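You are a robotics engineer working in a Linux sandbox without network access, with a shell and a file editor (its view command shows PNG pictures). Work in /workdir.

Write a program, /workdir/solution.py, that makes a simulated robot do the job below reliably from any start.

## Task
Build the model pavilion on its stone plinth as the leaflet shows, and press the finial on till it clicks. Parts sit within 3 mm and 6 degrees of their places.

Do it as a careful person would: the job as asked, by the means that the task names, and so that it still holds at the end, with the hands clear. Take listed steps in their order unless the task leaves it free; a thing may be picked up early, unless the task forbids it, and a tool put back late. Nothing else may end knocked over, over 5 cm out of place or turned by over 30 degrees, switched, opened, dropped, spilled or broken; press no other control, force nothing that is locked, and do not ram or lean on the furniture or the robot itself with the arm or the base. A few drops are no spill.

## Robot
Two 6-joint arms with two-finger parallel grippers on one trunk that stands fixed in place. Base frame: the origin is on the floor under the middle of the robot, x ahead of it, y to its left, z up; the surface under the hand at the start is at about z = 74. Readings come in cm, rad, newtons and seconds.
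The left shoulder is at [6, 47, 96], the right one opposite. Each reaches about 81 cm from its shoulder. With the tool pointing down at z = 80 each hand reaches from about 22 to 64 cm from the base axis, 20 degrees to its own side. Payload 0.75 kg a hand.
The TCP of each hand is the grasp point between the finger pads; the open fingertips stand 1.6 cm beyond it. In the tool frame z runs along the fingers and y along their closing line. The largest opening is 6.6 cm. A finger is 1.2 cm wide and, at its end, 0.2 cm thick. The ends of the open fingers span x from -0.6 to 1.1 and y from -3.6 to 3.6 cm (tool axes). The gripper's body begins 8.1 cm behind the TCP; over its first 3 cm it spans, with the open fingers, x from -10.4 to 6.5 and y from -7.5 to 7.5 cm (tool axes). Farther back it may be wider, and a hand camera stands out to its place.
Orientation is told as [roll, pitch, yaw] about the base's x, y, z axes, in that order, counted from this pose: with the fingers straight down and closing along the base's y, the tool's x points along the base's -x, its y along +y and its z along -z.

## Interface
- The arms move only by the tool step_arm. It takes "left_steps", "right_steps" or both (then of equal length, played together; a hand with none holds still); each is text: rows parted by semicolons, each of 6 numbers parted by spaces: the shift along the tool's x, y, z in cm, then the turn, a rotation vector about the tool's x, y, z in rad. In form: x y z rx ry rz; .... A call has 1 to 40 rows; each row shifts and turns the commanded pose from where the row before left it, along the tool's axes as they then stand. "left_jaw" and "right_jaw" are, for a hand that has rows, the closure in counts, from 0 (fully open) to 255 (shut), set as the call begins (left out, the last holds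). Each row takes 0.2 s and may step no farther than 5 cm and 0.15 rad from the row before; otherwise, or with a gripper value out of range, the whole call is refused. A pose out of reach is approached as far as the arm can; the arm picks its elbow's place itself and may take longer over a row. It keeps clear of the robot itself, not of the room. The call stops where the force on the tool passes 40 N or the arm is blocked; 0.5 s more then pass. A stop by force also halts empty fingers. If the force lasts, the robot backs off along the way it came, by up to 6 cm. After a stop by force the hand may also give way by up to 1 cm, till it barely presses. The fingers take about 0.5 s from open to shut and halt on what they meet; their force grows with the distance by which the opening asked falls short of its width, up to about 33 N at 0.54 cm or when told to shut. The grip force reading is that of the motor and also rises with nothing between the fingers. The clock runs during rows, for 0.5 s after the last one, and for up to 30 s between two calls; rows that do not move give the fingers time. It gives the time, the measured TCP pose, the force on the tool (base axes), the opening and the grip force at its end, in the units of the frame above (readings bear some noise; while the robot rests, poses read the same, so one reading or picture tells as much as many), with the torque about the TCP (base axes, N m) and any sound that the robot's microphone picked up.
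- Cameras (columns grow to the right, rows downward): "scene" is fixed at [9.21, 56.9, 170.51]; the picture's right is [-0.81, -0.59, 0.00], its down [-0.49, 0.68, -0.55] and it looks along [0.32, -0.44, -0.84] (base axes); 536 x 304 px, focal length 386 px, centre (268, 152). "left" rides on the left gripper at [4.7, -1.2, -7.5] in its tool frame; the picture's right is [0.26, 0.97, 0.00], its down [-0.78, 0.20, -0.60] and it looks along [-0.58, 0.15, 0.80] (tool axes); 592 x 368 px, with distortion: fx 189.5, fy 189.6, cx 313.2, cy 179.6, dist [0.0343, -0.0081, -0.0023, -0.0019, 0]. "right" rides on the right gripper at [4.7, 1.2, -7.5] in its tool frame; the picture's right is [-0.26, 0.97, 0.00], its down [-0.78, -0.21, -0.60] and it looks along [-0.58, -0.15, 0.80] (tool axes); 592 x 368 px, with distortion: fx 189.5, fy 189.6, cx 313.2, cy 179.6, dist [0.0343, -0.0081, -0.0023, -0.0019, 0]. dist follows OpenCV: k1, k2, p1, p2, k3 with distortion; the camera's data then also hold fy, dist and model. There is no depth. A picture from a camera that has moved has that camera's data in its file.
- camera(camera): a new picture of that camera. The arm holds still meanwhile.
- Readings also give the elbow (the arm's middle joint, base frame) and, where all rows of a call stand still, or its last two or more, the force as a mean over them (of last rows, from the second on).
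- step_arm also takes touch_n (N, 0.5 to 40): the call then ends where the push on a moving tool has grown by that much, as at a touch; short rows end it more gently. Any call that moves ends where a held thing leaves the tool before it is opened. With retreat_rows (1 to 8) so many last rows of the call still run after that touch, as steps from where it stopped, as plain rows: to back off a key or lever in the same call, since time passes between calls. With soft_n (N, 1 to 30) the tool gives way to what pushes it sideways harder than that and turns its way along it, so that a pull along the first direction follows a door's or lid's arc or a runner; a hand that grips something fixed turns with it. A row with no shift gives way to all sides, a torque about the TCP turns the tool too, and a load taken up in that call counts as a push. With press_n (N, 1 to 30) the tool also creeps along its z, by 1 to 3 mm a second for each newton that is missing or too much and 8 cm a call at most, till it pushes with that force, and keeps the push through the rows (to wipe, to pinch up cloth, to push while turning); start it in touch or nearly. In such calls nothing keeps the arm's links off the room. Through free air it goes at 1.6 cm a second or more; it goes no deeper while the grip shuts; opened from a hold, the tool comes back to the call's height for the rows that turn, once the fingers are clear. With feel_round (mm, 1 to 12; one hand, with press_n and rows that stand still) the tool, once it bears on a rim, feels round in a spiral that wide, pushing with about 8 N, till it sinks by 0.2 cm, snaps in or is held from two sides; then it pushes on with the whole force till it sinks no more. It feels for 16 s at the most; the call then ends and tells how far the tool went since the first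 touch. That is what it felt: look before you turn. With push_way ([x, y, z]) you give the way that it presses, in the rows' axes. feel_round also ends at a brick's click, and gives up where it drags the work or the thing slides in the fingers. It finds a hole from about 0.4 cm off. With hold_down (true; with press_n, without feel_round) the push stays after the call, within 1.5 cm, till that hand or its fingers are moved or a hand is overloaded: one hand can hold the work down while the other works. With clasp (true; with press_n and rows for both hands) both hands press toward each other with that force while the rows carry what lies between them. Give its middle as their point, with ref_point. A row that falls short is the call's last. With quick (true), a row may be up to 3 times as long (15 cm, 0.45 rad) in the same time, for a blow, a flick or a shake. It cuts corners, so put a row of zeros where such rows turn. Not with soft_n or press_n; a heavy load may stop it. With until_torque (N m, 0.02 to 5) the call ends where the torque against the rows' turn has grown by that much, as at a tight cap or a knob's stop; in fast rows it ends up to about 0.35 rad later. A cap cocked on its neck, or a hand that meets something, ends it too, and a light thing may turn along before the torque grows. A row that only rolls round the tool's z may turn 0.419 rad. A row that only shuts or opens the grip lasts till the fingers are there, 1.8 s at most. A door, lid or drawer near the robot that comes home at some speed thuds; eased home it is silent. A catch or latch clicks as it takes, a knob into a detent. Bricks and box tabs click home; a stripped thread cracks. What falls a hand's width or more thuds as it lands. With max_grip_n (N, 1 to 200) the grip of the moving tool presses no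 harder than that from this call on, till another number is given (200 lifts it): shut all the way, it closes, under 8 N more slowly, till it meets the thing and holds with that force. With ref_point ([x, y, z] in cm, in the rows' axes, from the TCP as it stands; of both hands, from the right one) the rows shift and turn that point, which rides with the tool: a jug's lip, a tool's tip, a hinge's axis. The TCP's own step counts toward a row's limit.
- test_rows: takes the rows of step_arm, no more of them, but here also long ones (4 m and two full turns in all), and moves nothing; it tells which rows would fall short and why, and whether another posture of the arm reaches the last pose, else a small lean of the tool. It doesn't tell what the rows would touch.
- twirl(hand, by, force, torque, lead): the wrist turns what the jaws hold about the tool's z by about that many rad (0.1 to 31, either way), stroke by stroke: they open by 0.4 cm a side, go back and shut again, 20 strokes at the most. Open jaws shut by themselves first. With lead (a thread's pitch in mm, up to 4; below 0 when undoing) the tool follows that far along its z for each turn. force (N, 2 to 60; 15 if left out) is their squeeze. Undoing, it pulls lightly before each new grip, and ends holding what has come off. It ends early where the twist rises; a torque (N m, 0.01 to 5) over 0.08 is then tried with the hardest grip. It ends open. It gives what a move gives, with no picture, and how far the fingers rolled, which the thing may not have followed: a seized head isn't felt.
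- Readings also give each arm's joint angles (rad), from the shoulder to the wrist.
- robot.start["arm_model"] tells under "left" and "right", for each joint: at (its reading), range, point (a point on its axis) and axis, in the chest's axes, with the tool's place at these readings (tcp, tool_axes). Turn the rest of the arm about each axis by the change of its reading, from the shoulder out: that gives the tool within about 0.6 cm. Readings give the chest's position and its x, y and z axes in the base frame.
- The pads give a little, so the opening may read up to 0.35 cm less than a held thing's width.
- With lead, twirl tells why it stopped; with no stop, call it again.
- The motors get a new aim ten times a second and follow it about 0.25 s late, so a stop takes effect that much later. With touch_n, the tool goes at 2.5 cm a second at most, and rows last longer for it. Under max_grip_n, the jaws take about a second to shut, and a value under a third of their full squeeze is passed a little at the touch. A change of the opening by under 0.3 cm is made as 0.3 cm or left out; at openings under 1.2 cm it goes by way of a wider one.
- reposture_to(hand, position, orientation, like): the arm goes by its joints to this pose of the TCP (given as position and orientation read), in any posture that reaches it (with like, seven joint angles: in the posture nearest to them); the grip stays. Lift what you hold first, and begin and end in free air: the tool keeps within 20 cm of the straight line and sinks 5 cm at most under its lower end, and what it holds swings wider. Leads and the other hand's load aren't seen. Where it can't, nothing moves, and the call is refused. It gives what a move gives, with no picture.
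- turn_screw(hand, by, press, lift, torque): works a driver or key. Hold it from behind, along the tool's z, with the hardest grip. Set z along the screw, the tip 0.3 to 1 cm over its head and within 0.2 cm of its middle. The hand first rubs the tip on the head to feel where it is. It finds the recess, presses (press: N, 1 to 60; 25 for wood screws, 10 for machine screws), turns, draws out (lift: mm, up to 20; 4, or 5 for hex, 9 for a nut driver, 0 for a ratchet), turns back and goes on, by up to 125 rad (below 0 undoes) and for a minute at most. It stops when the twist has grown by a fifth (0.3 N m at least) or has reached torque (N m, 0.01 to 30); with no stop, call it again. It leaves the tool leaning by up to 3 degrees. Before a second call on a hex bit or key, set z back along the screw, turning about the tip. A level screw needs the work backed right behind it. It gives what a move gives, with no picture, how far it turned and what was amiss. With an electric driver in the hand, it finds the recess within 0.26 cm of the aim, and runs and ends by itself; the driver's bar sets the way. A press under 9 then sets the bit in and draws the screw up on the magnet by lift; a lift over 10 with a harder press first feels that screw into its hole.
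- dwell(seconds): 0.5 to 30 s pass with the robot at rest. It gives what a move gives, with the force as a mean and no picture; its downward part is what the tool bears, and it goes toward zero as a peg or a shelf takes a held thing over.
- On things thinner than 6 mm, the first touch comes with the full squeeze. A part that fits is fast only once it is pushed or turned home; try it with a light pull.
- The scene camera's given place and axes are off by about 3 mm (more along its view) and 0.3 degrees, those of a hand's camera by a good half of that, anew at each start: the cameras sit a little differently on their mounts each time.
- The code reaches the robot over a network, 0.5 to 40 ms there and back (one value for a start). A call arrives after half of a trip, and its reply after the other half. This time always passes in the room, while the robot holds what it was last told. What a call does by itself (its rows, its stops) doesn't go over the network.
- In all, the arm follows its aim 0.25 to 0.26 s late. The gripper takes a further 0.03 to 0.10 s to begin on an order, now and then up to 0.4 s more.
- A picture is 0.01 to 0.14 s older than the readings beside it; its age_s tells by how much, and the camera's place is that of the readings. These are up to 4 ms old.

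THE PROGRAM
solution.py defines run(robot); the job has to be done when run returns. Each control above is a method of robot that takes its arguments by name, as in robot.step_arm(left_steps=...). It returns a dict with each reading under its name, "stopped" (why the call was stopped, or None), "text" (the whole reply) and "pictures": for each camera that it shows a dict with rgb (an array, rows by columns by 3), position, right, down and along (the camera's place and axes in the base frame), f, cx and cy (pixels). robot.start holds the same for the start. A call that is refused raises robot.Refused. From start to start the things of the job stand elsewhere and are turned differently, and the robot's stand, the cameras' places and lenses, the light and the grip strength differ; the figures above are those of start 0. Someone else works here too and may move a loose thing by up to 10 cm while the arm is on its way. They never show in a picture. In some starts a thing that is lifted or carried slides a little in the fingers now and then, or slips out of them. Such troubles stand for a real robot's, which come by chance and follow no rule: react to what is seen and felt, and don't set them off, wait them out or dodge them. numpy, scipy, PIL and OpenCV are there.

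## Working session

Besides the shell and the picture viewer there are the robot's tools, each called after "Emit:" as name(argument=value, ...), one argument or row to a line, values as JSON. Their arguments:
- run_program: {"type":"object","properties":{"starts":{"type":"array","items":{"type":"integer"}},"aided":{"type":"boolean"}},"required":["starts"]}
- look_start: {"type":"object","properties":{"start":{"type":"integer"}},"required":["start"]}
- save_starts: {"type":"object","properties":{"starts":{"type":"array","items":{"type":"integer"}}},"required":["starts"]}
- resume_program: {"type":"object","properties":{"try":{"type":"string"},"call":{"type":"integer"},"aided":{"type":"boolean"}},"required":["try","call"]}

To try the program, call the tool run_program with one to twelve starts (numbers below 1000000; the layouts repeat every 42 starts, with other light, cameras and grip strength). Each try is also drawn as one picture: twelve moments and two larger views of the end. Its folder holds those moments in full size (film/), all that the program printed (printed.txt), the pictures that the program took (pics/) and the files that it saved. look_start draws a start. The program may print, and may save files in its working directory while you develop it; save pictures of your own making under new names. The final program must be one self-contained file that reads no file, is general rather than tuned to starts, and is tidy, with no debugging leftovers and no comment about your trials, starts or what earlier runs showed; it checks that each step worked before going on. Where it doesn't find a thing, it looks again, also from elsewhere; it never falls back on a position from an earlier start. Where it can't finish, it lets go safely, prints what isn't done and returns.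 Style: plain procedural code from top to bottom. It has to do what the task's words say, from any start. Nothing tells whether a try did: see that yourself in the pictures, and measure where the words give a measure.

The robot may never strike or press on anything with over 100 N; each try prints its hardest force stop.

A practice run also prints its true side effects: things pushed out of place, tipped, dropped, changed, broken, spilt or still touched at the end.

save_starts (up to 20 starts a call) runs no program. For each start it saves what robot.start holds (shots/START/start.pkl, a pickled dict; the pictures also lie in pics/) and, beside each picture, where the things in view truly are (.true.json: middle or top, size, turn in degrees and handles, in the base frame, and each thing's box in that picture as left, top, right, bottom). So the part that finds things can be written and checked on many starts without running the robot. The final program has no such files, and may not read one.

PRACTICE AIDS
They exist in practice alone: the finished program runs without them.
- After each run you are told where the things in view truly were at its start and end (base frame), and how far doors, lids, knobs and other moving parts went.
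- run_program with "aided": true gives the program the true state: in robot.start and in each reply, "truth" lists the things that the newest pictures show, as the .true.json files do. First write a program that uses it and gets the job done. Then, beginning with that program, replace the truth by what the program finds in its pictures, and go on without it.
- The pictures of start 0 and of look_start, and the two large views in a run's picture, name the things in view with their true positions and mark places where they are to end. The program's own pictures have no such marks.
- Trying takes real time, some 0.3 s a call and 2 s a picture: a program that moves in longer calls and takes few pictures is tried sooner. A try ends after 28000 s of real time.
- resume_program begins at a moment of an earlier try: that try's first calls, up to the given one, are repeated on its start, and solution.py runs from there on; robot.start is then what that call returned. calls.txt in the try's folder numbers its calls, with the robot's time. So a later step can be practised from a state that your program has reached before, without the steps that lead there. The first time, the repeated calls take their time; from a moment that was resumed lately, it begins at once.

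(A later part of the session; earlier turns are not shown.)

```bash
cd /workdir && cat src/0* src/1* src/2* src/30*
```

```text
"""Builds the model pavilion on its plinth with two arms and their hand cameras.

Each arm is first calibrated against the plinth. Every part is then found by its colour and shape,
measured by fitting its edges in the pictures, gripped so that its place can be reached (by way of
the other hand if need be), measured again over its place, lowered in and checked.
Lengths are in cm, angles in rad, and poses are 4 x 4 matrices in the base frame.
"""
import contextlib
import functools
import itertools

import cv2
import numpy as np
from scipy.ndimage import uniform_filter
from scipy.optimize import least_squares
from scipy.spatial import ConvexHull
from scipy.spatial.distance import cdist
from scipy.spatial.transform import Rotation

HANDS = ('left', 'right')
OTHER = {'left': 'right', 'right': 'left'}
SIDE = {'left': 1, 'right': -1}
TABLE_Z = 74.0
WIDE_OPEN = 6.6
X, Y, Z = np.eye(3)
QUARTER = np.pi / 2


# ---------------------------------------------------------------- poses

def shift(position):
    """The pose, or stack of poses, that shifts by position."""
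    position = np.asarray(position, float)
    pose = np.tile(np.eye(4), position.shape[:-1] + (1, 1))
    pose[..., :3, 3] = position
    return pose


def spin(axis, angle):
    """The pose, or stack of poses, that turns about axis by angle."""
    cross = np.zeros((4, 4))
    cross[[2, 0, 1], [1, 2, 0]] = axis
    cross = cross - cross.T
    angle = np.asarray(angle, float)[..., None, None]
    return np.eye(4) + np.sin(angle) * cross + (1 - np.cos(angle)) * (cross @ cross)


def inverse(pose):
    return np.linalg.inv(pose)


def carry(pose, points):
    """Points given in the frame of pose, told in the outer frame."""
    return points @ np.swapaxes(pose[..., :3, :3], -1, -2) + pose[..., None, :3, 3]


def nudged(pose, step):
    """The pose shifted by step[:3] and turned about its own origin by step[3:]."""
    moved = pose.copy()
    moved[:3, :3] = Rotation.from_rotvec(step[3:]).as_matrix() @ pose[:3, :3]
    moved[:3, 3] += step[:3]
    return moved


def difference(goal, pose):
    """The step that nudges pose into goal."""
    turn = Rotation.from_matrix(goal[:3, :3] @ pose[:3, :3].T).as_rotvec()
    return np.r_[goal[:3, 3] - pose[:3, 3], turn]


def yaw_of(pose):
    return np.arctan2(pose[1, 0], pose[0, 0])


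def length(vectors):
    return np.linalg.norm(vectors, axis=-1)


def dot(first, second):
    return (first * second).sum(-1)


def unit(vectors):
    return vectors / np.maximum(length(vectors), 1e-9)[..., None]


def ramp(values, low, high):
    return np.clip((values - low) / (high - low), 0, 1)


# ---------------------------------------------------------------- arm kinematics

SHOULDER = {'left': np.array([6.0, 47.0, 96.0]), 'right': np.array([6.0, -47.0, 96.0])}
UPPER_ARM, FOREARM, HAND_LENGTH, ELBOW_OFFSET = 30.585, 30.0, 19.975, 0.19595
JOINT_SIGN = {'left': np.array([-1, 1, 1, -1, 1, -1]), 'right': np.ones(6)}
CAMERA_MOUNT = {'left': nudged(np.eye(4), [4.68, -1.26, -7.6, -0.5451, -0.4180, 1.2624]),
                'right': nudged(np.eye(4), [4.71, 1.26, -7.5, -0.4475, -0.5824, 1.7567])}


def forward(joints):
    """The tool's pose relative to the shoulder."""
    waist, shoulder, elbow, roll, pitch, twist = np.moveaxis(joints, -1, 0)
    return (spin(Z, waist) @ spin(Y, shoulder + ELBOW_OFFSET) @ shift(UPPER_ARM * Z)
            @ spin(Y, elbow - ELBOW_OFFSET) @ shift(FOREARM * Z)
            @ spin(Z, roll) @ spin(Y, pitch) @ spin(Z, twist) @ shift(HAND_LENGTH * Z))


def backward(tool):
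    """Joint angles for a tool pose relative to the shoulder; the arm is straight where it is too short."""
    wrist = tool[..., :3, 3] - HAND_LENGTH * tool[..., :3, 2]
    cosine = (length(wrist) ** 2 - UPPER_ARM ** 2 - FOREARM ** 2) / (2 * UPPER_ARM * FOREARM)
    bend = np.arccos(np.clip(cosine, -1, 1))
    waist = np.arctan2(wrist[..., 1], wrist[..., 0])
    lean = (np.arctan2(length(wrist[..., :2]), wrist[..., 2])
            - np.arctan2(FOREARM * np.sin(bend), UPPER_ARM + FOREARM * np.cos(bend)))
    rest = spin(Y, -lean - bend) @ spin(Z, -waist) @ tool
    return np.stack([waist, lean - ELBOW_OFFSET, bend + ELBOW_OFFSET,
                     np.arctan2(rest[..., 1, 2], rest[..., 0, 2]), np.arccos(np.clip(rest[..., 2, 2], -1, 1)),
                     np.arctan2(rest[..., 2, 1], -rest[..., 2, 0])], -1)


def shoulder_pose(hand, errors):
    return nudged(shift(SHOULDER[hand]), errors[12:])


def true_tool(hand, errors, joints):
    """The tool's true pose at these joint readings; errors holds those of joints, camera mount and base."""
    return shoulder_pose(hand, errors) @ forward(joints + errors[:6])


def camera_mount(hand, errors):
    return nudged(CAMERA_MOUNT[hand], errors[6:12])


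def camera_pose(hand, errors, joints):
    return true_tool(hand, errors, joints) @ camera_mount(hand, errors)


def tool_pose(arm, joints=None):
    return arm['drift'] @ true_tool(arm['hand'], arm['errors'], arm['joints'] if joints is None else joints)


def joints_for(arm, tool):
    """The joint readings at which the tool truly has this pose."""
    return backward(inverse(arm['drift'] @ shoulder_pose(arm['hand'], arm['errors'])) @ tool) - arm['errors'][:6]


# ---------------------------------------------------------------- shapes

COLOURS = ('red', 'green', 'yellow', 'stone', 'tan', 'gold', 'black')
CREASE, ROUND, RIM = range(3)


def square(half_x, half_y=None):
    return np.array([[1, 1], [-1, 1], [-1, -1], [1, -1]]) * [half_x, half_y or half_x]


def circle(radius, corners=24):
    angles = np.arange(corners) * 2 * np.pi / corners
    return radius * np.c_[np.cos(angles), np.sin(angles)]


def at_height(polygon, z):
    return np.c_[polygon, np.full(len(polygon), z)]


def edge_samples(start, end, face_a, face_b, sort, colour, rough):
    """Rows of: point, direction, the normals of both faces, sort, colour, and the model's roughness."""
    count = max(1, round(length(end - start) / max(0.3, length(end - start) / 24)))
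    return [np.r_[start + (end - start) * (k + 0.5) / count, unit(end - start), face_a, face_b,
                  sort, COLOURS.index(colour), rough] for k in range(count)]


def solid(colour, points, rough=0.0):
    """The convex body around these points, with its faces and samples of its edges."""
    hull = ConvexHull(points)
    edges = []
    for a, (corners, neighbours) in enumerate(zip(hull.simplices, hull.neighbors)):
        for k, b in enumerate(neighbours):
            face_a, face_b = hull.equations[a, :3], hull.equations[b, :3]
            if a < b and face_a @ face_b < 0.9999:
                start, end = points[np.delete(corners, k)]
                edges += edge_samples(start, end, face_a, face_b, ROUND if face_a @ face_b > 0.6 else CREASE,
                                      colour, rough)
    return {'colour': colour, 'points': points[hull.vertices], 'edges': np.array(edges),
            'faces': np.unique(hull.equations.round(6), axis=0)}


def prism(colour, polygon, bottom, top, rough=0.0):
    return solid(colour, np.r_[at_height(polygon, bottom), at_height(polygon, top)], rough)


def turned(colour, profile, rough=0.0):
    """A convex body of revolution from (height, radius) pairs."""
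    return solid(colour, np.vstack([at_height(circle(radius), z) for z, radius in profile]), rough)


def rim(colour, polygon, z, facing=1):
    """Samples of the edge of an opening in a level face."""
    corners = at_height(polygon, z)
    return [row for start, end in zip(corners, np.roll(corners, -1, 0))
            for row in edge_samples(start, end, facing * Z, unit(np.cross(Z, end - start)), RIM, colour, 0.0)]


def body_gaps(body, points):
    """How far points lie outside a convex body, at least."""
    box = length(np.maximum(np.maximum(body['points'].min(0) - points, points - body['points'].max(0)), 0))
    planes = (points @ body['faces'][:, :3].T + body['faces'][:, 3]).max(-1)
    return np.where(planes > 0, np.maximum(planes, box), planes)


def thinned(points, spacing):
    return points[np.unique((points / spacing).round(), axis=0, return_index=True)[1]]


def shape(solids, rims=(), edges=None):
    """A thing made of convex bodies, with the edges that show on its outside."""
    if edges is None:
        edges = np.vstack([body['edges'] for body in solids])
    for face, next_face in ((6, 9), (9, 6)):
        beside = edges[:, :3] + 0.02 * edges[:, face:face + 3] - 0.01 * edges[:, next_face:next_face + 3]
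        edges = edges[np.min([body_gaps(body, beside) for body in solids], 0) >= 0]
    points = np.vstack([body['points'] for body in solids])
    middle = (points.min(0) + points.max(0)) / 2
    return {'solids': solids, 'edges': np.vstack([edges, *rims]), 'points': points, 'middle': middle,
            'radius': length(points - middle).max(),
            'probes': thinned(np.vstack([points] + [body['edges'][:, :3] for body in solids]), 1.2)}


def gaps(points, things, far=6.0):
    """How far points lie outside these things, up to far."""
    flat = points.reshape(-1, 3)
    gap = (np.zeros(points.shape[:-1]) + far).ravel()
    squares = (flat ** 2).sum(1)
    for thing in things:
        middle = middle_of(thing)
        near = np.flatnonzero(squares - 2 * flat @ middle + middle @ middle < (gap + thing['shape']['radius']) ** 2)
        local = (flat[near] - thing['pose'][:3, 3]) @ thing['pose'][:3, :3]
        for body in thing['shape']['solids'] if len(near) else ():
            gap[near] = np.minimum(gap[near], body_gaps(body, local))
    return gap.reshape(points.shape[:-1])


# ---------------------------------------------------------------- the kit

BAY = 5.5
CORNERS = square(BAY)


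def eaves(half, z, lift):
    """Samples of a roof's four eaves, which curve up toward the corners."""
    along = np.linspace(-1, 1, 25)
    line = np.c_[np.full(25, half), half * along, z + lift * np.abs(along) ** 3]
    return [edge_samples(start, end, Z, turn[:3, 0], RIM, 'yellow', 0.05)[0]
            for turn in spin(Z, QUARTER * np.arange(4))
            for start, end in zip(carry(turn, line), carry(turn, line[1:]))]


def slopes(sections):
    """A roof's slopes from (height, half width) pairs."""
    return [solid('yellow', np.r_[at_height(square(wide), low), at_height(square(narrow), high)])
            for (low, wide), (high, narrow) in zip(sections, sections[1:])]


def roof(crown, sections, rims):
    edges = np.vstack([body['edges'] for body in crown])
    return shape(crown + slopes(sections), rims, edges[edges[:, 2] > sections[-1][0] + 0.3])


SHAPES = {
    'plinth': shape([prism('stone', square(8.2), 0, 2.4), prism('stone', square(2.8, 0.55) - [0, 8.75], 0, 1.6, 0.1),
                     prism('stone', square(2.8, 1.1) - [0, 9.3], 0, 0.8, 0.1)],
                    [rim('stone', opening, 2.4) for opening in
                     [circle(1.045), square(4.25, 0.35) + [0, BAY], square(0.35, 4.25) + [BAY, 0],
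                      square(0.35, 4.25) - [BAY, 0], *(circle(0.845, 16) + corner for corner in CORNERS)]]),
    'leaflet': shape([solid('stone', np.r_[at_height(square(21.2, 0.4), 0),
                                           at_height(square(21.2, 0.4) + [0, 14.7], 25.7)], 0.5)]),
    'rack': shape([prism('tan', square(5.4, 12), 0, 1.8, 0.05)]),
    'table': shape([turned('stone', [(0, 0.92), (0.1, 1.0), (1.35, 1.0), (2.25, 0.7)]),
                    turned('stone', [(2.25, 0.7), (3.05, 1.25)], 0.1), prism('stone', circle(1.88), 3.05, 3.85)]),
    'railing': shape([prism('red', square(4.18, 0.3), 0, 1.5), prism('red', square(4.15, 0.24), 1.5, 3.5),
                      prism('red', square(4.18, 0.3), 3.5, 4.2)]),
    'column': shape([prism('red', circle(0.8), 0, 10.2), turned('tan', [(10.2, 0.345), (11.34, 0.345), (11.5, 0.21)])]),
    'beam': shape([*(prism('gold', square(0.007, 0.8) + [x, 0], 0, 1.4, 0.1) for x in (-7.607, 7.607)),
                   prism('green', square(7.6, 0.8), 0, 0.7), prism('green', square(4.625, 0.8), 0, 1.4),
                   *(prism('green', square(0.6125, 0.8) + [x, 0], 0, 1.4) for x in (-6.9875, 6.9875))],
                  [rim('green', circle(0.436, 16) + [x, 0], z, facing)
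                   for x in (-BAY, BAY) for z, facing in ((0.7, 1), (0, -1))]),
    'large roof': roof([prism('green', square(2.556), 3.6, 5.2)], [(0, 4.6), (1.23, 8.66), (2.2, 5.5), (3.9, 2.55)],
                       [rim('green', square(2.15), 5.2), eaves(8.66, 1.23, 0.84)]),
    'lantern': shape([prism('red', square(2.1), 0, 3.8)], [rim('red', square(1.78), 3.8)]),
    'small roof': roof([prism('green', circle(1.17), 3.0, 4.5), turned('tan', [(4.5, 0.34), (5.22, 0.34), (5.4, 0.21)])],
                       [(0, 1.7), (1.15, 5.085), (1.9, 3.0), (3.2, 1.0)], [eaves(5.085, 1.15, 0.51)]),
    'finial': shape([turned('gold', [(0, 0.88), (0.39, 1.145), (1.26, 1.145), (1.93, 0.47)]),
                     turned('gold', [(1.93, 0.47), (2.27, 0.665), (2.57, 0.665), (3.49, 0.05)])],
                    [rim('gold', circle(0.38, 12), 0, -1)]),
}
IN_RACK = ([('column', shift([x, y, 0.5])) for x in (-2.8, 2.8) for y in (4.0, 9.6)]
           + [('railing', shift([0, y, 1.0])) for y in (-1.15, -5.65, -10.15)])
SHAPES['rackful'] = shape(SHAPES['rack']['solids'] + [solid('red', carry(place, SHAPES[kind]['solids'][0]['points']))
                                                      for kind, place in IN_RACK])


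def make_thing(kind, pose):
    return {'kind': kind, 'shape': SHAPES[kind], 'pose': pose}


def middle_of(thing):
    return thing['pose'][:3, :3] @ thing['shape']['middle'] + thing['pose'][:3, 3]


def among(thing, things):
    return any(thing is other for other in things)


def without(things, *left_out):
    return [thing for thing in things if not among(thing, left_out)]


def rests(kind, turns):
    """The poses in which a thing, turned in each of these ways, lies with its middle over the table's origin."""
    poses = np.array([turn @ shift(-SHAPES[kind]['middle']) for turn in turns])
    poses[:, 2, 3] += TABLE_Z - carry(poses, SHAPES[kind]['points'])[..., 2].min(1)
    return poses


UPRIGHT, ON_SIDE, OVERTURNED = spin(X, QUARTER * np.arange(3))
RESTING = {kind: spin(X, np.radians(tilts)) for kind, tilts in {
    'table': (0, 70, 180), 'railing': (0, 90), 'column': (0, 90), 'beam': (0,), 'large roof': (0,),
    'lantern': (0, 90), 'small roof': (0,), 'finial': (0, 90), 'plinth': (0,), 'rackful': (0,), 'leaflet': (0,)}.items()}
LOOK_ALIKES = {kind: shift(height * Z) @ turns @ shift(-height * Z) for kind, height, turns in (
    ('plinth', 0, spin(Z, QUARTER * np.arange(4))),
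    ('table', 2.3, [UPRIGHT, OVERTURNED]),
    ('railing', 2.1, [UPRIGHT, OVERTURNED]),
    ('column', 5.1, [UPRIGHT, OVERTURNED]),
    ('beam', 0.7, spin(X, QUARTER * np.arange(4))),
    ('lantern', 1.9, np.r_[spin(X, QUARTER * np.arange(4)), spin(Y, [-QUARTER, QUARTER])]),
    ('finial', 1.1, spin(Y, np.arange(6) * np.pi / 3)))}
SEE_THROUGH = {
    'railing': np.array([[x, 0, z] for x in np.linspace(-3.5, 3.5, 29) for z in (2.8, 3.05)]),
    'beam': np.array([[end + x, y, 1.3] for end in (-BAY, BAY) for x in (-0.4, 0, 0.4) for y in (-0.7, 0.7)])}


# ---------------------------------------------------------------- the hands

FINGER_SECTIONS = np.array([  # z, x from, x to, y from and y to, counted from the fingertip's inner edge
    [1.6, -0.15, 0.87, 0.0, 0.2], [-4.2, -2.2, 2.2, 0.45, 2.2], [-5.0, -2.5, 3.0, 0.5, 2.4],
    [-6.2, -2.5, 3.0, 0.6, 2.5], [-8.0, -2.0, 2.0, 0.6, 2.5]])
FINGER = [np.array([[x, y, z] for z, *spans in pair for x in spans[:2] for y in spans[2:]])
          for pair in zip(FINGER_SECTIONS, FINGER_SECTIONS[1:])]
SHAPES['finger'] = shape([solid('black', corners) for corners in FINGER])
SHAPES['far finger'] = shape([solid('black', corners * [1, -1, 1]) for corners in FINGER])
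SHAPES['palm'] = shape([prism('black', square(2.6, 7.5), -10.2, -7), prism('black', square(3.4), -23, -10),
                        prism('black', square(4, 2.3) - [7, 0], -13.6, -8.4),
                        prism('black', square(2, 2.5) + [4.5, 0], -11, -8)])
SHAPES['forearm'] = shape([prism('black', square(3.2), 0, FOREARM)])
SHAPES['room'] = shape([prism('black', square(120), 0, TABLE_Z), prism('black', square(20, 64) - [2.7, 0], 0, 84.5),
                        prism('black', square(20, 80) + [99, 0], 0, 90),
                        *(prism('black', circle(radius, 8) + place[:2], 84, top)
                          for place in SHOULDER.values() for radius, top in ((10.5, 88.5), (7, 100)))])
SHAPES['unseen'] = shape([prism('black', square(120), 0, TABLE_Z + 12)])
ROOM = make_thing('room', np.eye(4))
PALM_BALLS = np.array([[x, y, -8.9, 2.6] for x in (-1, 1) for y in (-5.8, -2.9, 0, 2.9, 5.8)]
                      + [[x, y, z, radius] for x, z, radius in ((-8.4, -11, 3.3), (4.9, -8.8, 2.1)) for y in (-1, 1)]
                      + [[0, 0, z, 4.6] for z in (-13, -16.5, -20)] + [[-5, 0, -12, 2.2]])


def hand_balls(opening):
    """Centres, in the tool frame, and radii of balls that cover a hand, more amply toward the wrist."""
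    balls = []
    for z in (1.48, 1.0, 0.3, -0.6, -1.6, -2.8, -4.2, -5.6):
        back, front, inner, outer = (np.interp(-z, -FINGER_SECTIONS[:, 0], span) for span in FINGER_SECTIONS.T[1:])
        radius = (outer - inner) / 2
        balls += [[x, side * (inner + outer) / 2, z, radius + inner, side / 2]
                  for x in np.linspace(back + radius, front - radius, 3) for side in (1, -1)]
    balls = np.r_[balls, np.pad(PALM_BALLS, ((0, 0), (0, 1)))]
    return balls[:, :3] + np.multiply.outer(opening, np.outer(balls[:, 4], Y)), balls[:, 3]


def hand_things(tool, opening):
    return [make_thing('finger', tool @ shift(Y * opening / 2)), make_thing('far finger', tool @ shift(-Y * opening / 2)),
            make_thing('palm', tool)]


def elbow_pose(arm, joints):
    waist, shoulder, elbow = np.moveaxis(joints + arm['errors'][:6], -1, 0)[:3]
    return (shift(SHOULDER[arm['hand']]) @ spin(Z, waist) @ spin(Y, shoulder + ELBOW_OFFSET) @ shift(UPPER_ARM * Z)
            @ spin(Y, elbow - ELBOW_OFFSET))


def arm_things(arm, joints=None):
    """An arm's hand and forearm, as things that are in the way."""
    joints = arm['joints'] if joints is None else joints
    return hand_things(tool_pose(arm, joints), arm['width']) + [make_thing('forearm', elbow_pose(arm, joints))]

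cat: 'src/0*': No such file or directory
```

```bash
cd /workdir && cat src/40*
```

```text
# ---------------------------------------------------------------- pictures

def project(view, points):
    """Pixel places of points, and whether they lie in the picture."""
    local = (points - view['pose'][:3, 3]) @ view['pose'][:3, :3]
    depth = np.maximum(local[..., 2], 0.2)
    x, y = local[..., 0] / depth, local[..., 1] / depth
    k1, k2, p1, p2 = view['distortion'][:4]
    spread = np.minimum(x * x + y * y, 4.0)
    gain = 1 + k1 * spread + k2 * spread ** 2
    near_x, near_y = np.clip(x, -2, 2), np.clip(y, -2, 2)
    bent = np.stack([x * gain + 2 * p1 * near_x * near_y + p2 * (spread + 2 * near_x ** 2),
                     y * gain + 2 * p2 * near_x * near_y + p1 * (spread + 2 * near_y ** 2)], -1)
    pixels = bent * view['focal'] + view['centre']
    return pixels, (local[..., 2] > 1) & ((pixels > 2) & (pixels < view['size'] - 3)).all(-1)


def sample(image, pixels):
    """The image, from 0 to 1, at a two-dimensional array of pixel places."""
    values = cv2.remap(image, pixels.astype(np.float32), None, cv2.INTER_LINEAR, borderMode=cv2.BORDER_REPLICATE)
    return values / np.float32(np.iinfo(image.dtype).max)


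def lens(picture):
    return {'focal': np.array([picture['f'], picture.get('fy', picture['f'])]),
            'centre': np.array([picture['cx'], picture['cy']]) - 0.5,
            'distortion': np.array(picture.get('dist', np.zeros(5))),
            'size': np.array(picture['rgb'].shape[1::-1])}


def silhouette(view, things):
    """The pixels that these things cover, and a little more."""
    mask = np.zeros(view['size'][::-1], np.uint8)
    for thing in things:
        for body in thing['shape']['solids']:
            points = carry(thing['pose'], body['points'])
            if ((points - view['pose'][:3, 3]) @ view['pose'][:3, 2]).max() > 1:
                cv2.fillConvexPoly(mask, cv2.convexHull(project(view, points)[0].round().astype(np.int32)), 255)
    return cv2.dilate(mask, np.ones((7, 7), np.uint8))


def colours_in(picture):
    """A picture in linear light, with a map for each colour of how much each pixel has it."""
    light = (picture['rgb'].astype(np.float32) / 255) ** 2.2
    red, green, blue = np.moveaxis(np.log(cv2.GaussianBlur(light, (0, 0), 0.6) + 0.002), -1, 0)
    warm, golden = red - green, green - blue
    wood = (warm > 0.45) & (warm < 1.1) & (np.abs(golden - warm) < 0.3)
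    level, cast = np.median([green[wood], (golden - warm)[wood]], 1) if wood.sum() > 2000 else (np.log(0.1), 0)
    bright = green - level
    maps = [ramp(warm - 0.5 * golden, 0.65, 1.15),
            ramp(-warm, 0.1, 0.6) * ramp(golden, -0.15, 0.1),
            ramp(golden - 0.5 * warm, 0.7, 1.15) * ramp(warm, -0.15, 0.05),
            ramp(-warm, -0.5, -0.3) * ramp(warm, -0.45, -0.25) * ramp(-golden, -1.0, -0.75) * ramp(bright, -0.3, 0.5),
            ramp(warm, 0.2, 0.35) * ramp(-warm, -1.2, -0.9) * ramp(warm - golden, -0.8, -0.5) * ramp(bright, 0.1, 0.7),
            ramp(golden - warm - cast, 0.15, 0.85) * ramp(warm, -0.15, 0.0)]
    return {'light': np.uint16(light * 65535), 'maps': np.uint8(np.array(maps) * 255)}


def in_sight(view, points):
    """Pixel places of points, and whether they lie in the picture and clear of the hand's own fingers."""
    pixels, shown = project(view, points)
    column, row = np.moveaxis(np.clip(pixels, 0, view['size'] - 1).astype(int), -1, 0)
    return pixels, shown & (view['blind'][row, column] == 0)


def first_hits(eye, points, things):
    """For rays from eye to points: how far along they first meet a thing (1 at the point), and its colour."""
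    reach, colour = np.full(len(points), np.inf), np.full(len(points), -1)
    ways = unit(points - eye)
    for thing in things:
        middle = middle_of(thing) - eye
        near = np.flatnonzero(middle @ middle - np.maximum(ways @ middle, 0) ** 2 < thing['shape']['radius'] ** 2)
        if len(near) == 0:
            continue
        start = (eye - thing['pose'][:3, 3]) @ thing['pose'][:3, :3]
        rays = (points[near] - eye) @ thing['pose'][:3, :3]
        for body in thing['shape']['solids']:
            slope = rays @ body['faces'][:, :3].T + 1e-12
            crossing = -(body['faces'][:, :3] @ start + body['faces'][:, 3]) / slope
            enter = np.where(slope < 0, crossing, 0).max(1)
            hit = (enter < np.where(slope > 0, crossing, np.inf).min(1)) & (enter < reach[near])
            reach[near[hit]] = enter[hit]
            colour[near[hit]] = COLOURS.index(body['colour'])
    return reach, colour


def outline(view, thing, scene):
    """The samples of a thing's edges that this view should show, with their outward normals in the picture."""
    edges, pose, eye = thing['shape']['edges'], thing['pose'], view['pose'][:3, 3]
    points = carry(pose, edges[:, :3])
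    along, face_a, face_b = (edges[:, k:k + 3] @ pose[:3, :3].T for k in (3, 6, 9))
    sort, colour = edges[:, 12].astype(int), edges[:, 13].astype(int)
    toward, distance = unit(eye - points), length(eye - points)
    front_a, front_b = dot(toward, face_a), dot(toward, face_b)
    border = (sort != RIM) & (front_a * front_b < 0)
    glossy = (sort == CREASE) & (np.maximum(front_a, front_b) < 0.3)
    pixels, shown = in_sight(view, points)
    shown &= border | ((sort == RIM) & (front_a > 0.25)) | ((sort == CREASE) & (np.minimum(front_a, front_b) > 0.2))
    keep = np.flatnonzero(shown)
    scale = distance[keep] / view['focal'][0]
    outward = np.where((sort == RIM)[:, None], face_b, face_a + face_b)[keep]
    across = unit(np.cross(along[keep], toward[keep]))
    step = across * np.where(dot(across, outward) < 0, -scale, scale)[:, None]
    reach, met = first_hits(eye, np.r_[points[keep] - step, points[keep] + 2.5 * step], scene + view['blockers'])
    gap = (reach - 1).reshape(2, -1) * distance[keep]
    own, beyond = met.reshape(2, -1)
    free = (gap.min(0) > -0.5 - 8 * scale) & (own == colour[keep])
    run = unit(project(view, points[keep] + 0.01 * along[keep])[0] - pixels[keep])
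    normals = np.c_[run[:, 1], -run[:, 0]]
    normals *= np.sign(dot(project(view, points[keep] + step)[0] - pixels[keep], normals))[:, None]
    found = {'points': points[keep], 'pixels': pixels[keep], 'normals': normals, 'colour': colour[keep],
             'rim': sort[keep] == RIM, 'border': border[keep] & (beyond != colour[keep]),
             'faint': border[keep] & (beyond == colour[keep]) & (gap[1] > 0.3),
             'rough': (edges[keep, 14] + 0.1 * glossy[keep]) / scale, 'index': keep}
    return {name: values[free] for name, values in found.items()}


def match_edges(view, edges, span):
    """Looks up to span pixels to both sides of each edge sample; gives the offsets and which are sound."""
    count = len(edges['pixels'])
    if count == 0 or span == 0:
        return np.zeros(count), edges['border'] | edges['rim'] | edges['faint']
    steps = np.arange(-span - 4, span + 4.01, 0.5)
    places = edges['pixels'][:, None] + edges['normals'][:, None] * steps[:, None]
    sideways = (edges['normals'][:, ::-1] * [0.8, -0.8])[:, None]
    light = sum(sample(view['light'], places + k * sideways) for k in (-1, 0, 1)) / 3
    member = np.stack([sample(colour_map, places) for colour_map in view['maps']])[edges['colour'], np.arange(count)]
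    shade = np.log(light.sum(2) + 0.01)
    member, shade = cv2.blur(member, (3, 1)), cv2.blur(shade, (3, 1))
    inner, outer = np.roll(member, 3, 1), np.roll(member, -3, 1)
    darker = np.roll(shade, 3, 1) - np.roll(shade, -3, 1)
    crease = 2 * np.minimum(np.abs(darker), 0.45) * np.minimum(inner, outer) * (edges['faint'][:, None] | (span <= 3))
    score = np.where(edges['border'][:, None], inner - outer,
                     np.where(edges['rim'][:, None], np.tanh(1.5 * darker) * (0.5 + inner / 2), crease))
    score = score * (np.abs(steps) <= span + 0.5) * (sample(view['blind'], places) < 0.5)
    best = (score - 0.2 * np.abs(steps) / span).argmax(1)
    rows = np.arange(count)
    contrast = light[rows, np.maximum(best - 4, 0)] - light[rows, np.minimum(best + 4, len(steps) - 1)]
    slope = ((np.roll(light, 1, 1) - np.roll(light, -1, 1)) * contrast[:, None]).sum(2)
    shiny = edges['border'] & (edges['colour'] == COLOURS.index('gold'))
    slope[shiny] = -np.gradient(member, axis=1)[shiny]
    slope = cv2.GaussianBlur(slope, (5, 1), 1.0)
    peak = np.where(np.abs(np.arange(len(steps)) - best[:, None]) <= 3, slope, -np.inf).argmax(1)
    peak = np.clip(peak, 1, len(steps) - 2)
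    before, top, after = slope[rows, peak - 1], slope[rows, peak], slope[rows, peak + 1]
    offsets = steps[peak] + 0.25 * np.clip((before - after) / np.minimum(before - 2 * top + after, -1e-12), -2, 2)
    return offsets, (score[rows, best] > 0.3) & (top >= np.maximum(before, after))


def leverage(view, edges, origin):
    """By how many pixels each edge sample moves outward with a step of its thing about origin, and of the view."""
    points = edges['points']
    pull = dot(project(view, points + 0.001 * np.eye(3)[:, None])[0] - edges['pixels'], edges['normals']).T / 0.001
    return np.c_[pull, np.cross(points - origin, pull), -pull, np.cross(view['pose'][:3, 3] - points, pull)]


def evidence(edges, rows, weight):
    """The normal matrix of these rows, less what a common shift or swelling of the edges would explain."""
    common = np.c_[0.1 * edges['normals'], 0.3 * edges['border'], 0.3 * edges['rim']]
    shared = (common.T * weight) @ rows
    return (rows.T * weight) @ rows - shared.T @ np.linalg.solve((common.T * weight) @ common + np.eye(4), shared)


def slack_at(slack, offset):
    """The same slack, told for a point that lies at offset."""
    return np.r_[slack[:3] + np.cross(slack[3:].T, offset).T, slack[3:]]


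def freedom(thing, groups, point):
    """How the step of a thing about point follows from the steps of all groups, in units of their slack."""
    return np.hstack([slack_at(slack, point - members[0]['pose'][:3, 3]) if among(thing, members) else 0 * slack
                      for members, slack in groups])


def members_of(groups):
    return list({id(thing): thing for members, _ in groups for thing in members}.values())


def fit(views, groups, scene, spans, view_slack, start=0.0):
    """Moves rigid groups of things, and the views, till the things' edges lie on those in the pictures.

    A group is (things, slack): slack is a 6 x 6 matrix whose columns are the steps by which the group
    may be off, about the origin of its first thing. view_slack tells the same of each camera as six figures.
    The search begins at the steps in start. Gives the information matrix of all steps, in units of
    their slack; a span of 0 only foretells it.
    """
    things = members_of(groups)
    groups = groups + [([view], np.diag(row)) for view, row in zip(views, np.broadcast_to(view_slack, (len(views), 6)))]
    first = [mover['pose'] for mover in things + views]
    freedoms = [freedom(mover, groups, pose[:3, 3]) for mover, pose in zip(things + views, first)]

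    def move(steps):
        for mover, pose, free in zip(things + views, first, freedoms):
            mover['pose'] = nudged(pose, free @ steps)
        return steps

    total = move(np.zeros(6 * len(groups)) + start)
    for span in spans:
        blocks = []
        for (v, view), (t, thing) in itertools.product(enumerate(views, len(things)), enumerate(things)):
            edges = outline(view, thing, scene)
            offsets, sound = match_edges(view, edges, span)
            if sound.any():
                free = np.r_[freedoms[t], freedoms[v]]
                index = np.flatnonzero(free.any(0))
                blocks.append((edges, np.c_[leverage(view, edges, thing['pose'][:3, 3]) @ free[:, index], offsets],
                               sound / ((0.15 + 0.15 * (span or 2)) ** 2 + edges['rough'] ** 2), np.r_[index, -1]))
        step = np.zeros(len(total))
        for softness in (6, 3, 2, 1.5, 1.5) if span else (1,):
            normal = np.zeros((len(total) + 1,) * 2)
            for edges, rows, weight, index in blocks:
                miss = rows @ np.r_[step, -1][index]
                normal[np.ix_(index, index)] += evidence(edges, rows, weight / (1 + weight * (miss / softness) ** 2) ** 2)
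            step = np.linalg.solve(normal[:-1, :-1] + np.eye(len(total)), normal[:-1, -1] - total)
        total = move(total + step)
    return normal[:-1, :-1]


def tally(views, things, scene):
    """How many samples of these things' borders and rims the views show where they should be, and of how many."""
    good = count = 0
    for view, thing in itertools.product(views, things):
        edges = outline(view, thing, scene)
        offsets, sound = match_edges(view, edges, 3)
        telling = edges['border'] + edges['rim'] + 0.3 * edges['faint']
        good += telling @ (sound & (np.abs(offsets) < 1 + edges['rough']))
        count += telling.sum()
    return good, count


def agreement(views, thing, scene, least=12):
    """The share of a thing's outline, of least samples or more, that the views show where it should be."""
    good, count = tally(views, [thing], scene)
    return good / max(count, least)
```

```bash
cd /workdir && cat src/50* src/70*
```

```text
# ---------------------------------------------------------------- moving

LOWEST = np.array([-1.9, -1.5, 0.5, -2.85, 0.3, -2.9])
HIGHEST = np.array([1.9, 1.19, 2.9, 2.85, 2.1, 2.9])
EASY_MARGIN = np.array([0.3, 0.3, 0.7, 1.0, 0.4, 0.5])
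DRAWN_IN = np.array([0.0, -0.35, 1.75, 0.0, 1.45, 0.0])
USUAL_LAG = np.array([0.005, 0.012, 0.009, 0.0025, 0.0025, 0.006])
STIFFNESS = np.array([43, 265, 227, 78, 37, 10.4]) * 100  # N cm / rad
SCATTER = np.array([0.001, 0.0017, 0.0025, 0.001, 0.0015, 0.001])


class Slipped(Exception):
    """A part has left the fingers."""


def strain(joints, grace=0.0):
    """How near postures are to the joints' limits; infinite where they are beyond them by more than grace."""
    margin = np.minimum(joints - LOWEST, HIGHEST - joints) / EASY_MARGIN
    return np.where(margin.min(-1) < -grace, np.inf, (np.maximum(1 - margin, 0) ** 2).sum(-1))


def other_arm(world, arm):
    return world['arms'][OTHER[arm['hand']]]


def surroundings(world, arm):
    """All that an arm and what it holds may meet."""
    return [ROOM] + without(world['things'], arm['held']) + arm_things(other_arm(world, arm))


def hand_room(tools, opening, things, far=5.0):
    centres, radii = hand_balls(opening)
    return np.minimum((gaps(carry(tools, centres), things, far + radii) - radii).min(-1), far)


def arm_room(arm, joints, things, far=5.0):
    """The least gap between things and an arm with its load, for a stack of postures."""
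    tools = tool_pose(arm, joints)
    forearm = carry(elbow_pose(arm, joints), np.outer([10, 18, 25], Z))
    room = np.minimum(hand_room(tools, arm['width'], things, far), gaps(forearm, things, far + 4).min(-1) - 4)
    if arm['held']:
        room = np.minimum(room, gaps(carry(tools @ arm['grip'], arm['held']['shape']['probes']), things, far).min(-1))
    return room


def take_readings(world, reply):
    """Notes where the arms and the parts in their hands are."""
    for hand, arm in world['arms'].items():
        pose = shift(reply[hand + '_position'] - SHOULDER[hand])
        pose[:3, :3] = Rotation.from_euler('xyz', reply[hand + '_orientation']).as_matrix() * [-1, 1, -1]
        arm.update(joints=backward(pose), width=reply[hand + '_width'], angles=reply[hand + '_joint angles'])
        if arm['held']:
            arm['held']['pose'] = tool_pose(arm) @ arm['grip']


def lose(world, part):
    """Notes that a part is not where it was thought to be."""
    world['things'] = without(world['things'], part)
    world['lost'] = without(world['lost'], part) + [part]
    if part.get('site') == 'rack':
        del part['site']
    for arm in world['arms'].values():
        if arm['held'] is part:
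            arm['held'] = None
            raise Slipped


def play(world, arm, poses, still=0, opening=None):
    """Sends an arm's command through poses, told relative to its shoulder; tells whether all rows ran."""
    hand, poses = arm['hand'], list(poses) or [arm['command']]
    poses += poses[-1:] * still
    jaw = {} if opening is None else {hand + '_jaw': int(np.clip(255 * (1 - opening / WIDE_OPEN), 0, 255))}
    for first in range(0, len(poses), 40):
        rows, before = [], dict(arm)
        for pose in poses[first:first + 40]:
            step = difference(inverse(arm['command']) @ pose, np.eye(4))
            step /= max(1, length(step[:3]) / 4.9, length(step[3:]) / 0.148)
            row = np.r_[step[:3].round(2), step[3:].round(3)]
            arm['command'] = arm['command'] @ nudged(np.eye(4), row)
            rows.append(' '.join(f'{value:.3f}' for value in row))
        reply = world['robot'].step_arm(**{hand + '_steps': '; '.join(rows)}, **jaw)
        take_readings(world, reply)
        world['clicked'] |= 'click' in reply['text']
        halted = reply['stopped'] or 'approached as far as' in reply['text']
        if halted:
            arm['command'], arm['sag'] = forward(arm['joints']), usual_sag(arm['joints'])
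        for holder in world['arms'].values():
            if holder['held'] and holder['width'] < 0.15:
                lose(world, holder['held'])
        if halted:
            return False
        learn_friction(arm, before)
    return True


def learn_friction(arm, before):
    """Learns from a move how far the command must lead each joint: by sag, and by lag either way to move it."""
    step = difference(arm['command'], before['command'])
    upset = 4 * (length(step[3:]) > 0.004) + 0.5 * length(step[:3]) + 10 * length(step[3:])
    doubt = arm['doubt'] + SCATTER[:, None, None] ** 2 * np.diag([upset, 0.02 * upset])
    lead, moved = backward(arm['command']) - arm['joints'] - arm['sag'], arm['joints'] - before['joints']
    sure = np.delete(np.not_equal(arm['angles'], before['angles']), 2) & (np.abs(moved) > 0.7 * SCATTER)
    way = np.where(sure, np.sign(moved), np.sign(lead) * (np.abs(lead) > arm['lag']))
    rows = np.c_[np.abs(way), way]
    spread = np.einsum('jab,jb->ja', doubt, rows)
    gain = spread / ((spread * rows).sum(1) + SCATTER ** 2)[:, None]
    surprise = lead + way * (SCATTER * ~sure - arm['lag'])
    arm.update(sag=arm['sag'] + gain[:, 0] * surprise, doubt=doubt - gain[:, :, None] * spread[:, None],
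               lag=np.clip(arm['lag'] + gain[:, 1] * surprise, 0.5 * USUAL_LAG, 1.8 * USUAL_LAG))


def usual_sag(joints):
    """How far the command has to lead the joints to bear the arm's weight."""
    return np.array([0, -0.009 * (np.sin(joints[1] + ELBOW_OFFSET) + np.sin(joints[1] + joints[2])), -0.005, 0, 0, 0])


def anchor(world, arm):
    """Tells the robot the commanded pose outright, since rows only add to it."""
    pose = shift(SHOULDER[arm['hand']]) @ arm['command']
    orientation = Rotation.from_matrix(pose[:3, :3] * [-1, 1, -1]).as_euler('xyz')
    try:
        take_readings(world, world['robot'].reposture_to(hand=arm['hand'], position=pose[:3, 3].tolist(),
                                                         orientation=orientation.tolist(), like=arm['angles']))
    except world['robot'].Refused:
        pass


def path_through(postures, ease=True):
    """Postures along straight lines between these, spaced so that each makes one row."""
    fine = np.vstack([np.linspace(a, b, 30) for a, b in zip(postures, postures[1:])])
    tools = forward(fine)
    turns = Rotation.from_matrix(tools[:, :3, :3])
    effort = np.max([length(np.diff(tools[:, :3, 3], axis=0)) / 4, (turns[1:] * turns[:-1].inv()).magnitude() / 0.135,
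                     np.abs(np.diff(fine, axis=0)).max(1) / 0.16], 0)
    done = np.r_[0, np.cumsum(effort + 1e-9)]
    count = int(done[-1]) + 1 + 3 * ease
    paces = np.minimum(np.minimum(np.arange(count), np.arange(count)[::-1]) + 1, 3 if ease else 1)
    marks = done[-1] * np.cumsum(paces) / paces.sum()
    return np.stack([np.interp(marks, done, joint) for joint in fine.T], 1)


def retreats(arm, joints):
    """Postures ever farther out of the way: first higher up, then drawn in."""
    raised = joints_for(arm, shift(np.outer([4, 9, 15], Z)) @ tool_pose(arm, joints))
    drawn = joints + np.outer([0.12, 0.25, 0.4, 0.65, 1], (DRAWN_IN - joints) * [0, 1, 1, 0, 0, 0])
    easy = (strain(raised) < strain(joints) + 1) & (np.abs(raised - joints).max(1) < 1)
    return np.vstack([joints, np.where(easy[:, None], raised, drawn[:3]), drawn[3:]])


def route(arm, goal, things):
    """The best way to a posture, as far out of the way as needed, and by how much it lacks room."""
    ends = np.array([arm['joints'], goal])
    end_room, end_places = arm_room(arm, ends, things, 3), tool_pose(arm, ends)[:, :3, 3]
    leaving, arriving, best = retreats(arm, ends[0]), retreats(arm, goal), (None, np.inf)
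    for first, last in sorted(itertools.product(range(len(leaving)), repeat=2), key=length):
        postures = [ends[0], leaving[first], arriving[last], goal]
        path = path_through(postures)
        away = length(tool_pose(arm, path)[:, None, :3, 3] - end_places)
        wanted = np.minimum(3, (end_room - 0.3 + 0.15 * away).min(1))
        lack = (wanted - arm_room(arm, path, things, 3)).max()
        if lack < best[1]:
            best = postures, lack
        if lack <= 0:
            break
    return best


def travel(world, arm, goal, opening=None):
    """Moves an arm by its joints to a posture; the other arm makes way if it has to."""
    other = other_arm(world, arm)
    postures, lack = route(arm, goal, surroundings(world, arm))
    crowded = arm_room(arm, path_through(postures), arm_things(other)).min() < 2
    if (lack > 0 or crowded) and not other['held'] and not other['fixed']:
        arm['fixed'] = True
        park(world, other)
        arm['fixed'] = False
        postures, lack = route(arm, goal, surroundings(world, arm))
    if lack > 2:
        return False
    anchor(world, arm)
    arm['drift'] = np.eye(4)
    lag = np.clip((goal - path_through(postures)[-3]) / 0.01, -1, 1) * arm['lag']
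    commands = [backward(arm['command'])] + [joints + usual_sag(joints) + lag for joints in postures[1:]]
    arm['sag'] = usual_sag(goal)
    return play(world, arm, forward(path_through(commands)), 2, opening)


def glide(world, arm, goal, tolerance=0.5, opening=None):
    """Moves a tool along a straight line to a pose, and corrects it; tells whether it got there."""
    for _ in range(6):
        here = tool_pose(arm)
        step = difference(goal, here)
        count = int(max(length(step[:3]) / 0.6, length(step[3:]) / 0.05)) + 1
        path = joints_for(arm, np.array([nudged(here, step * (k + 1) / count) for k in range(count)]))
        lead = arm['sag'] + np.clip((path[-1] - arm['joints']) / 0.002, -1, 1) * arm['lag']
        if not play(world, arm, forward(path + lead), 1, opening):
            return False
        miss = length(difference(goal, tool_pose(arm)) * [1, 1, 1, 5, 5, 5])
        if miss < tolerance or length((forward(arm['joints'] + arm['sag']) - forward(arm['joints']))[:3, 3]) > 3.5:
            break
    return miss < tolerance + 0.2


def joint_effects(arm, point):
    """For each joint: the step that a point of the held part makes as it turns."""
    here, *moved = tool_pose(arm, arm['joints'] + 1e-4 * np.eye(7, 6, -1)) @ arm['grip'] @ shift(point)
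    return np.array([difference(pose, here) for pose in moved]) / 1e-4


def poise(world, arm, point, step, weights):
    """Moves a held part by a small step with the wrist alone, and leaves the other joints slack, ready to go down."""
    effects = joint_effects(arm, point)[3:] @ weights
    turns = np.r_[0, 0, 0, np.linalg.solve(effects @ effects.T + 4 * np.eye(3), effects @ (step @ weights))]
    ways = np.clip(turns / 0.003, -1, 1) + [0, 0.6, 0.2, 0, 0, 0]
    return play(world, arm, [forward(arm['joints'] + turns + arm['sag'] + ways * arm['lag'])])


def creep(world, arm, point, step, weights):
    """Moves a held part by a small step, as nearly as a mere shift of the command can.

    A turn of the command scatters far more than a shift. So the shift is chosen whose outcome,
    with each joint's friction and scatter, comes nearest to the step by these weights.
    """
    draws = world['random'].normal(size=(10, 1, 6)) * 1.3 * SCATTER
    best, effects = arm['command'], joint_effects(arm, point)
    for reach in 0.5, 0.2, 0.07:
        commands = shift(world['random'].uniform(-reach, reach, (600, 3))) @ best
        leads = backward(commands) - arm['joints'] - arm['sag'] + np.r_[draws, -draws]
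        misses = ((leads - np.clip(leads, -arm['lag'], arm['lag'])) @ effects - step) @ weights
        best = commands[(length(misses.mean(0)) ** 2 + 0.2 * misses[..., :2].var(0).sum(1)).argmin()]
    return play(world, arm, [best])


def park(world, arm):
    if np.abs(arm['joints'] - DRAWN_IN).max() > 0.1:
        travel(world, arm, DRAWN_IN)


def view_from(world, arm, joints):
    """What is known of a hand camera's view before its picture is taken."""
    view = dict(arm['lens'], pose=tool_pose(arm, joints) @ camera_mount(arm['hand'], arm['errors']))
    return dict(view, hand=arm['hand'], joints=joints, blind=silhouette(view, arm_things(arm, joints)[:2]),
                blockers=arm_things(other_arm(world, arm)))


def look(world, arm):
    picture = world['robot'].camera(camera=arm['hand'])['pictures'][arm['hand']]
    return view_from(world, arm, arm['joints']) | colours_in(picture)


def vantages(world, arm, target, near, far, things):
    """Postures, clear of things, from which a hand's camera sees target at a distance between near and far."""
    draw = world['random'].uniform([-2, 0, -2.2, -0.5, -0.6, near], [2, 1.6, 2.2, 0.5, -0.35, far], (1200, 6))
    heading, tilt, twist, across, down, distance = draw.T
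    toward = target - SHOULDER[arm['hand']]
    tools = spin(Z, np.arctan2(toward[1], toward[0]) + heading) @ spin(Y, np.pi - tilt) @ spin(Z, twist)
    rays = unit(np.c_[across, down, np.ones(len(draw))]) * distance[:, None]
    tools[:, :3, 3] = target - carry(tools @ CAMERA_MOUNT[arm['hand']], rays[:, None])[:, 0]
    joints = joints_for(arm, tools[(tools @ CAMERA_MOUNT[arm['hand']])[:, 2, 3] - target[2] > 0.35 * distance])
    joints = joints[strain(joints) < 1.2]
    return joints[arm_room(arm, joints, things, 3) > 2.5]


# ---------------------------------------------------------------- choosing grasps

PAD = np.array([0.33, 0, 0.9])
BACKED_OFF = shift(-6 * Z)
PINCHES = {  # the width between the fingers, how many turns about z leave the part as it was, and where to pinch
    'table': (3.8, 24, shift([3.45 * Z])),
    'railing': (0.6, 2, np.r_[shift([[x, 0, 3.6] for x in (-3.3, 0, 3.3)]),
                              [shift([x, -0.55 * side, 2.1]) @ spin(X, side * QUARTER)
                               for x in (-2.5, 2.5) for side in (1, -1)]]),
    'column': (1.6, 24, shift(np.outer([2, 5.5, 7.5, 9.3], Z))),
    'beam': (1.6, 2, np.array([roll @ shift([x, 0, 1]) for roll in LOOK_ALIKES['beam'] for x in (-7, -3.7, 0, 3.7, 7)])),
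    'large roof': (5.1, 4, shift([4.95 * Z])),
    'lantern': (4.2, 4, shift([3 * Z])),
    'small roof': (2.35, 4, spin(Z, np.radians(np.arange(0, 90, 15))) @ shift(4.15 * Z)),
    'finial': (2.3, 24, shift([0.85 * Z])),
}
HANDOVER_COST, STOP_COST = 1.5, 2.0
GRACE = 0.1


def symmetries(kind):
    count = PINCHES[kind][1]
    return spin(Z, np.arange(count) * 2 * np.pi / count)


def width_in(kind, grasps):
    """How wide a part is between the fingers in these grasps."""
    return np.where(np.abs(grasps[..., 2, 1]) > 0.7, SHAPES[kind]['points'][:, 2].max(), PINCHES[kind][0])


def opening_for(kind, grasps):
    return np.minimum(width_in(kind, grasps) + 1.6, WIDE_OPEN)


@functools.cache
def grasps_of(kind):
    """Tool poses, in a part's frame, in which only the finger pads meet the part."""
    most = 150 if kind in ('table', 'lantern') else 105
    tilts = spin(Y, np.pi - np.radians(np.arange(-most, most + 1, 15 if kind in ('beam', 'column') else 7.5)))
    grasps = (PINCHES[kind][2][:, None] @ tilts @ shift(-PAD)).reshape(-1, 4, 4)
    return grasps[hand_room(grasps, width_in(kind, grasps) + 0.3, [make_thing(kind, UPRIGHT)]) > 0.1]


def hold_costs(arm, kind, poses, grasps, things, grace=0.0):
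    """How awkward it is to take or leave a part in these poses with these grasps; infinite where an arm cannot.

    With grace, the margins that are kept in planning may be used up.
    """
    tools = poses @ grasps
    costs = strain(joints_for(arm, tools), grace)
    room = np.where(np.isfinite(costs), 1.0, -1.0)
    openings = np.broadcast_to(opening_for(kind, grasps), room.shape)
    for stage in tools, tools @ BACKED_OFF, tools @ shift(-3 * Z), shift(3 * Z) @ tools:
        able = room > -3 * grace
        joints, empty = joints_for(arm, stage[able]), dict(arm, width=openings[able], held=None)
        room[able] = np.minimum(room[able], np.where(strain(joints, grace) < np.inf, arm_room(empty, joints, things, 1), -1))
    costs = costs + 0.4 * (1 - room) + 2 * np.maximum(-room, 0) + 0.3 * np.maximum(tools[..., 2, 0], 0)
    return np.where(room > -3 * grace, costs, np.inf)


def wobble(grasps):
    """How readily a part turns in these grasps when it is pushed from below."""
    pads = carry(grasps, PAD[None])[..., 0, :]
    return (length(pads[..., :2]) / 3.2) ** 2 + 0.05 * pads[..., 2]


def place_costs(arm, kind, goal, grasps, things, grace=0.0):
    """The cost of putting a part at its goal, for each of its symmetries and each grasp."""
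    return 3 * hold_costs(arm, kind, goal @ symmetries(kind)[:, None], grasps, things, grace) + wobble(grasps)


def meeting_costs(kind, grasp):
    """For each symmetry and grasp of a part: how near a second hand comes to the one that holds it."""
    own, radii = hand_balls(opening_for(kind, grasp))
    theirs = carry(symmetries(kind)[:, None] @ grasps_of(kind), hand_balls(opening_for(kind, grasps_of(kind)))[0])
    room = np.array([(cdist(each.reshape(-1, 3), carry(grasp, own)) - radii).min(1) for each in theirs])
    room = (room.reshape(theirs.shape[:-1]) - radii).min(-1)
    cost = HANDOVER_COST * (1 if kind in ('railing', 'column', 'beam') else 3)
    return np.where(room > 0.6, cost + 0.5 * ramp(-room, -2.5, -0.6), np.inf)


@functools.cache
def handover_costs(kind):
    return np.array([meeting_costs(kind, grasp).min(0) for grasp in grasps_of(kind)])


def stops_for(world, kind, turns, things):
    """Poses on free parts of the table in which a part, resting in these ways, can be put down."""
    spots = np.array([[x, y, TABLE_Z + 1] for x in range(22, 62, 2) for y in range(-50, 51, 2)], float)
    stops = []
    for rest in rests(kind, turns):
        reach = length(carry(rest, SHAPES[kind]['points'])[:, :2]).max()
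        room = np.minimum(gaps(spots, without(things, ROOM), 25), gaps(spots + 8 * Z, [ROOM], 25) + reach / 2) - reach
        room = np.minimum(room, spots[:, 0] - world['front'] - reach / 2 - 3)
        cramped = 100 * (room < 1) + 3 * np.maximum(5 - room, 0)
        chosen = [spots[(length(spots[:, :2] - wish) + cramped).argmin()] for wish in ([33, 0], [46, 28], [46, -28])]
        count = PINCHES[kind][1] if abs(rest[2, 2]) > 0.9 else 1
        yaws = spin(Z, np.arange(0, 2 * np.pi / count - 0.01, np.pi / 6))
        stops += [shift(spot * [1, 1, 0]) @ yaw @ rest for spot in chosen for yaw in yaws]
    return np.array(stops)


def slanting_pick(world, parts):
    """A grasp at an angle, in which the closing fingers turn a part that no hand reaches squarely."""
    best = {'cost': np.inf}
    for part, arm, slant in itertools.product(parts, world['arms'].values(), (-1, -0.75, -0.5, -0.25, 0.25, 0.5, 0.75, 1)):
        kind, things = part['kind'], without(world['things'], part)
        grasps = (symmetries(kind)[:, None] @ grasps_of(kind)).reshape(-1, 4, 4)
        grasps = grasps[np.abs((part['pose'] @ grasps)[:, 2, 1]) < 0.15]
        pads = carry(part['pose'] @ grasps, PAD[None])[:, 0]
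        poses = shift(pads) @ spin(Z, slant) @ shift(-pads) @ part['pose']
        costs = (2 * hold_costs(arm, kind, poses, grasps, [ROOM] + things) + 2 * slant ** 2 + 0.2 * wobble(grasps)
                 + 10 * (gaps(carry(poses, part['shape']['probes']), things, 1) < 0.5).mean(1))
        if costs.min(initial=np.inf) < best['cost']:
            k = costs.argmin()
            best = {'cost': costs[k], 'part': part, 'arm': arm, 'grasp': inverse(part['pose']) @ poses[k] @ grasps[k],
                    'squared': grasps[k]}
    return best


def plan_for(world, parts, goal, whim):
    """The cheapest way to get one of these parts to its goal; whim is a random cost that varies the choice.

    'onward' tells for each hand and grasp what the rest of the way costs, and 'stops' with 'stop costs'
    the same for poses on the table. Handovers and stops are only weighed where they may pay.
    """
    parts = [part for part in parts if part['kind'] == 'beam' and part['pose'][2, 2] * goal[2, 2] > 0.5] or parts
    kind, arms = parts[0]['kind'], world['arms']
    grasps = grasps_of(kind)
    variants = symmetries(kind)[:, None] @ grasps
    things = [ROOM] + without(world['things'], *parts[:len(parts) == 1])
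    onward = {hand: place_costs(arms[hand], kind, goal, grasps, things).min(0) for hand in HANDS}
    picks = [(part, hand, world['random'].uniform(0, whim, variants.shape[:2])
              + hold_costs(arms[hand], kind, part['pose'], variants, [ROOM] + without(world['things'], part)))
             for part in parts for hand in HANDS]
    plan = {'onward': onward, 'stops': np.zeros((0, 4, 4)), 'stop costs': np.zeros(0)}
    for bound in HANDOVER_COST + min(costs.min() for costs in onward.values()) + 0.3, 2 * STOP_COST, np.inf:
        part, hand, costs = min(((part, hand, costs + onward[hand]) for part, hand, costs in picks),
                                key=lambda pick: pick[2].min())
        plan.update(part=part, arm=arms[hand], grasp=variants.reshape(-1, 4, 4)[costs.argmin()], cost=costs.min())
        if plan['cost'] < bound:
            return plan
        if bound == 2 * STOP_COST:
            turns = [shift(-goal[:3, 3]) @ goal]
            turns += [turn for turn in RESTING[kind][1:] if abs(turn[2, 2] - part['pose'][2, 2]) < 0.4]
            plan['stops'] = stops_for(world, kind, turns, things)
            holds = {hand: np.array([hold_costs(arms[hand], kind, stop, variants, things).min(0) for stop in plan['stops']])
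                     for hand in HANDS}
        for hand in HANDS * 2:
            if len(plan['stops']):
                plan['stop costs'] = (STOP_COST * (3 if kind in ('railing', 'column') else 1)
                                      + np.min([holds[each] + onward[each] for each in HANDS], (0, 2)))
                onward[hand] = np.minimum(onward[hand], (holds[hand] + plan['stop costs'][:, None]).min(0))
            onward[hand] = np.minimum(onward[hand], (handover_costs(kind) + onward[OTHER[hand]]).min(1))
    return plan | slanting_pick(world, parts) if np.isfinite(plan['stop costs']).any() else plan
```

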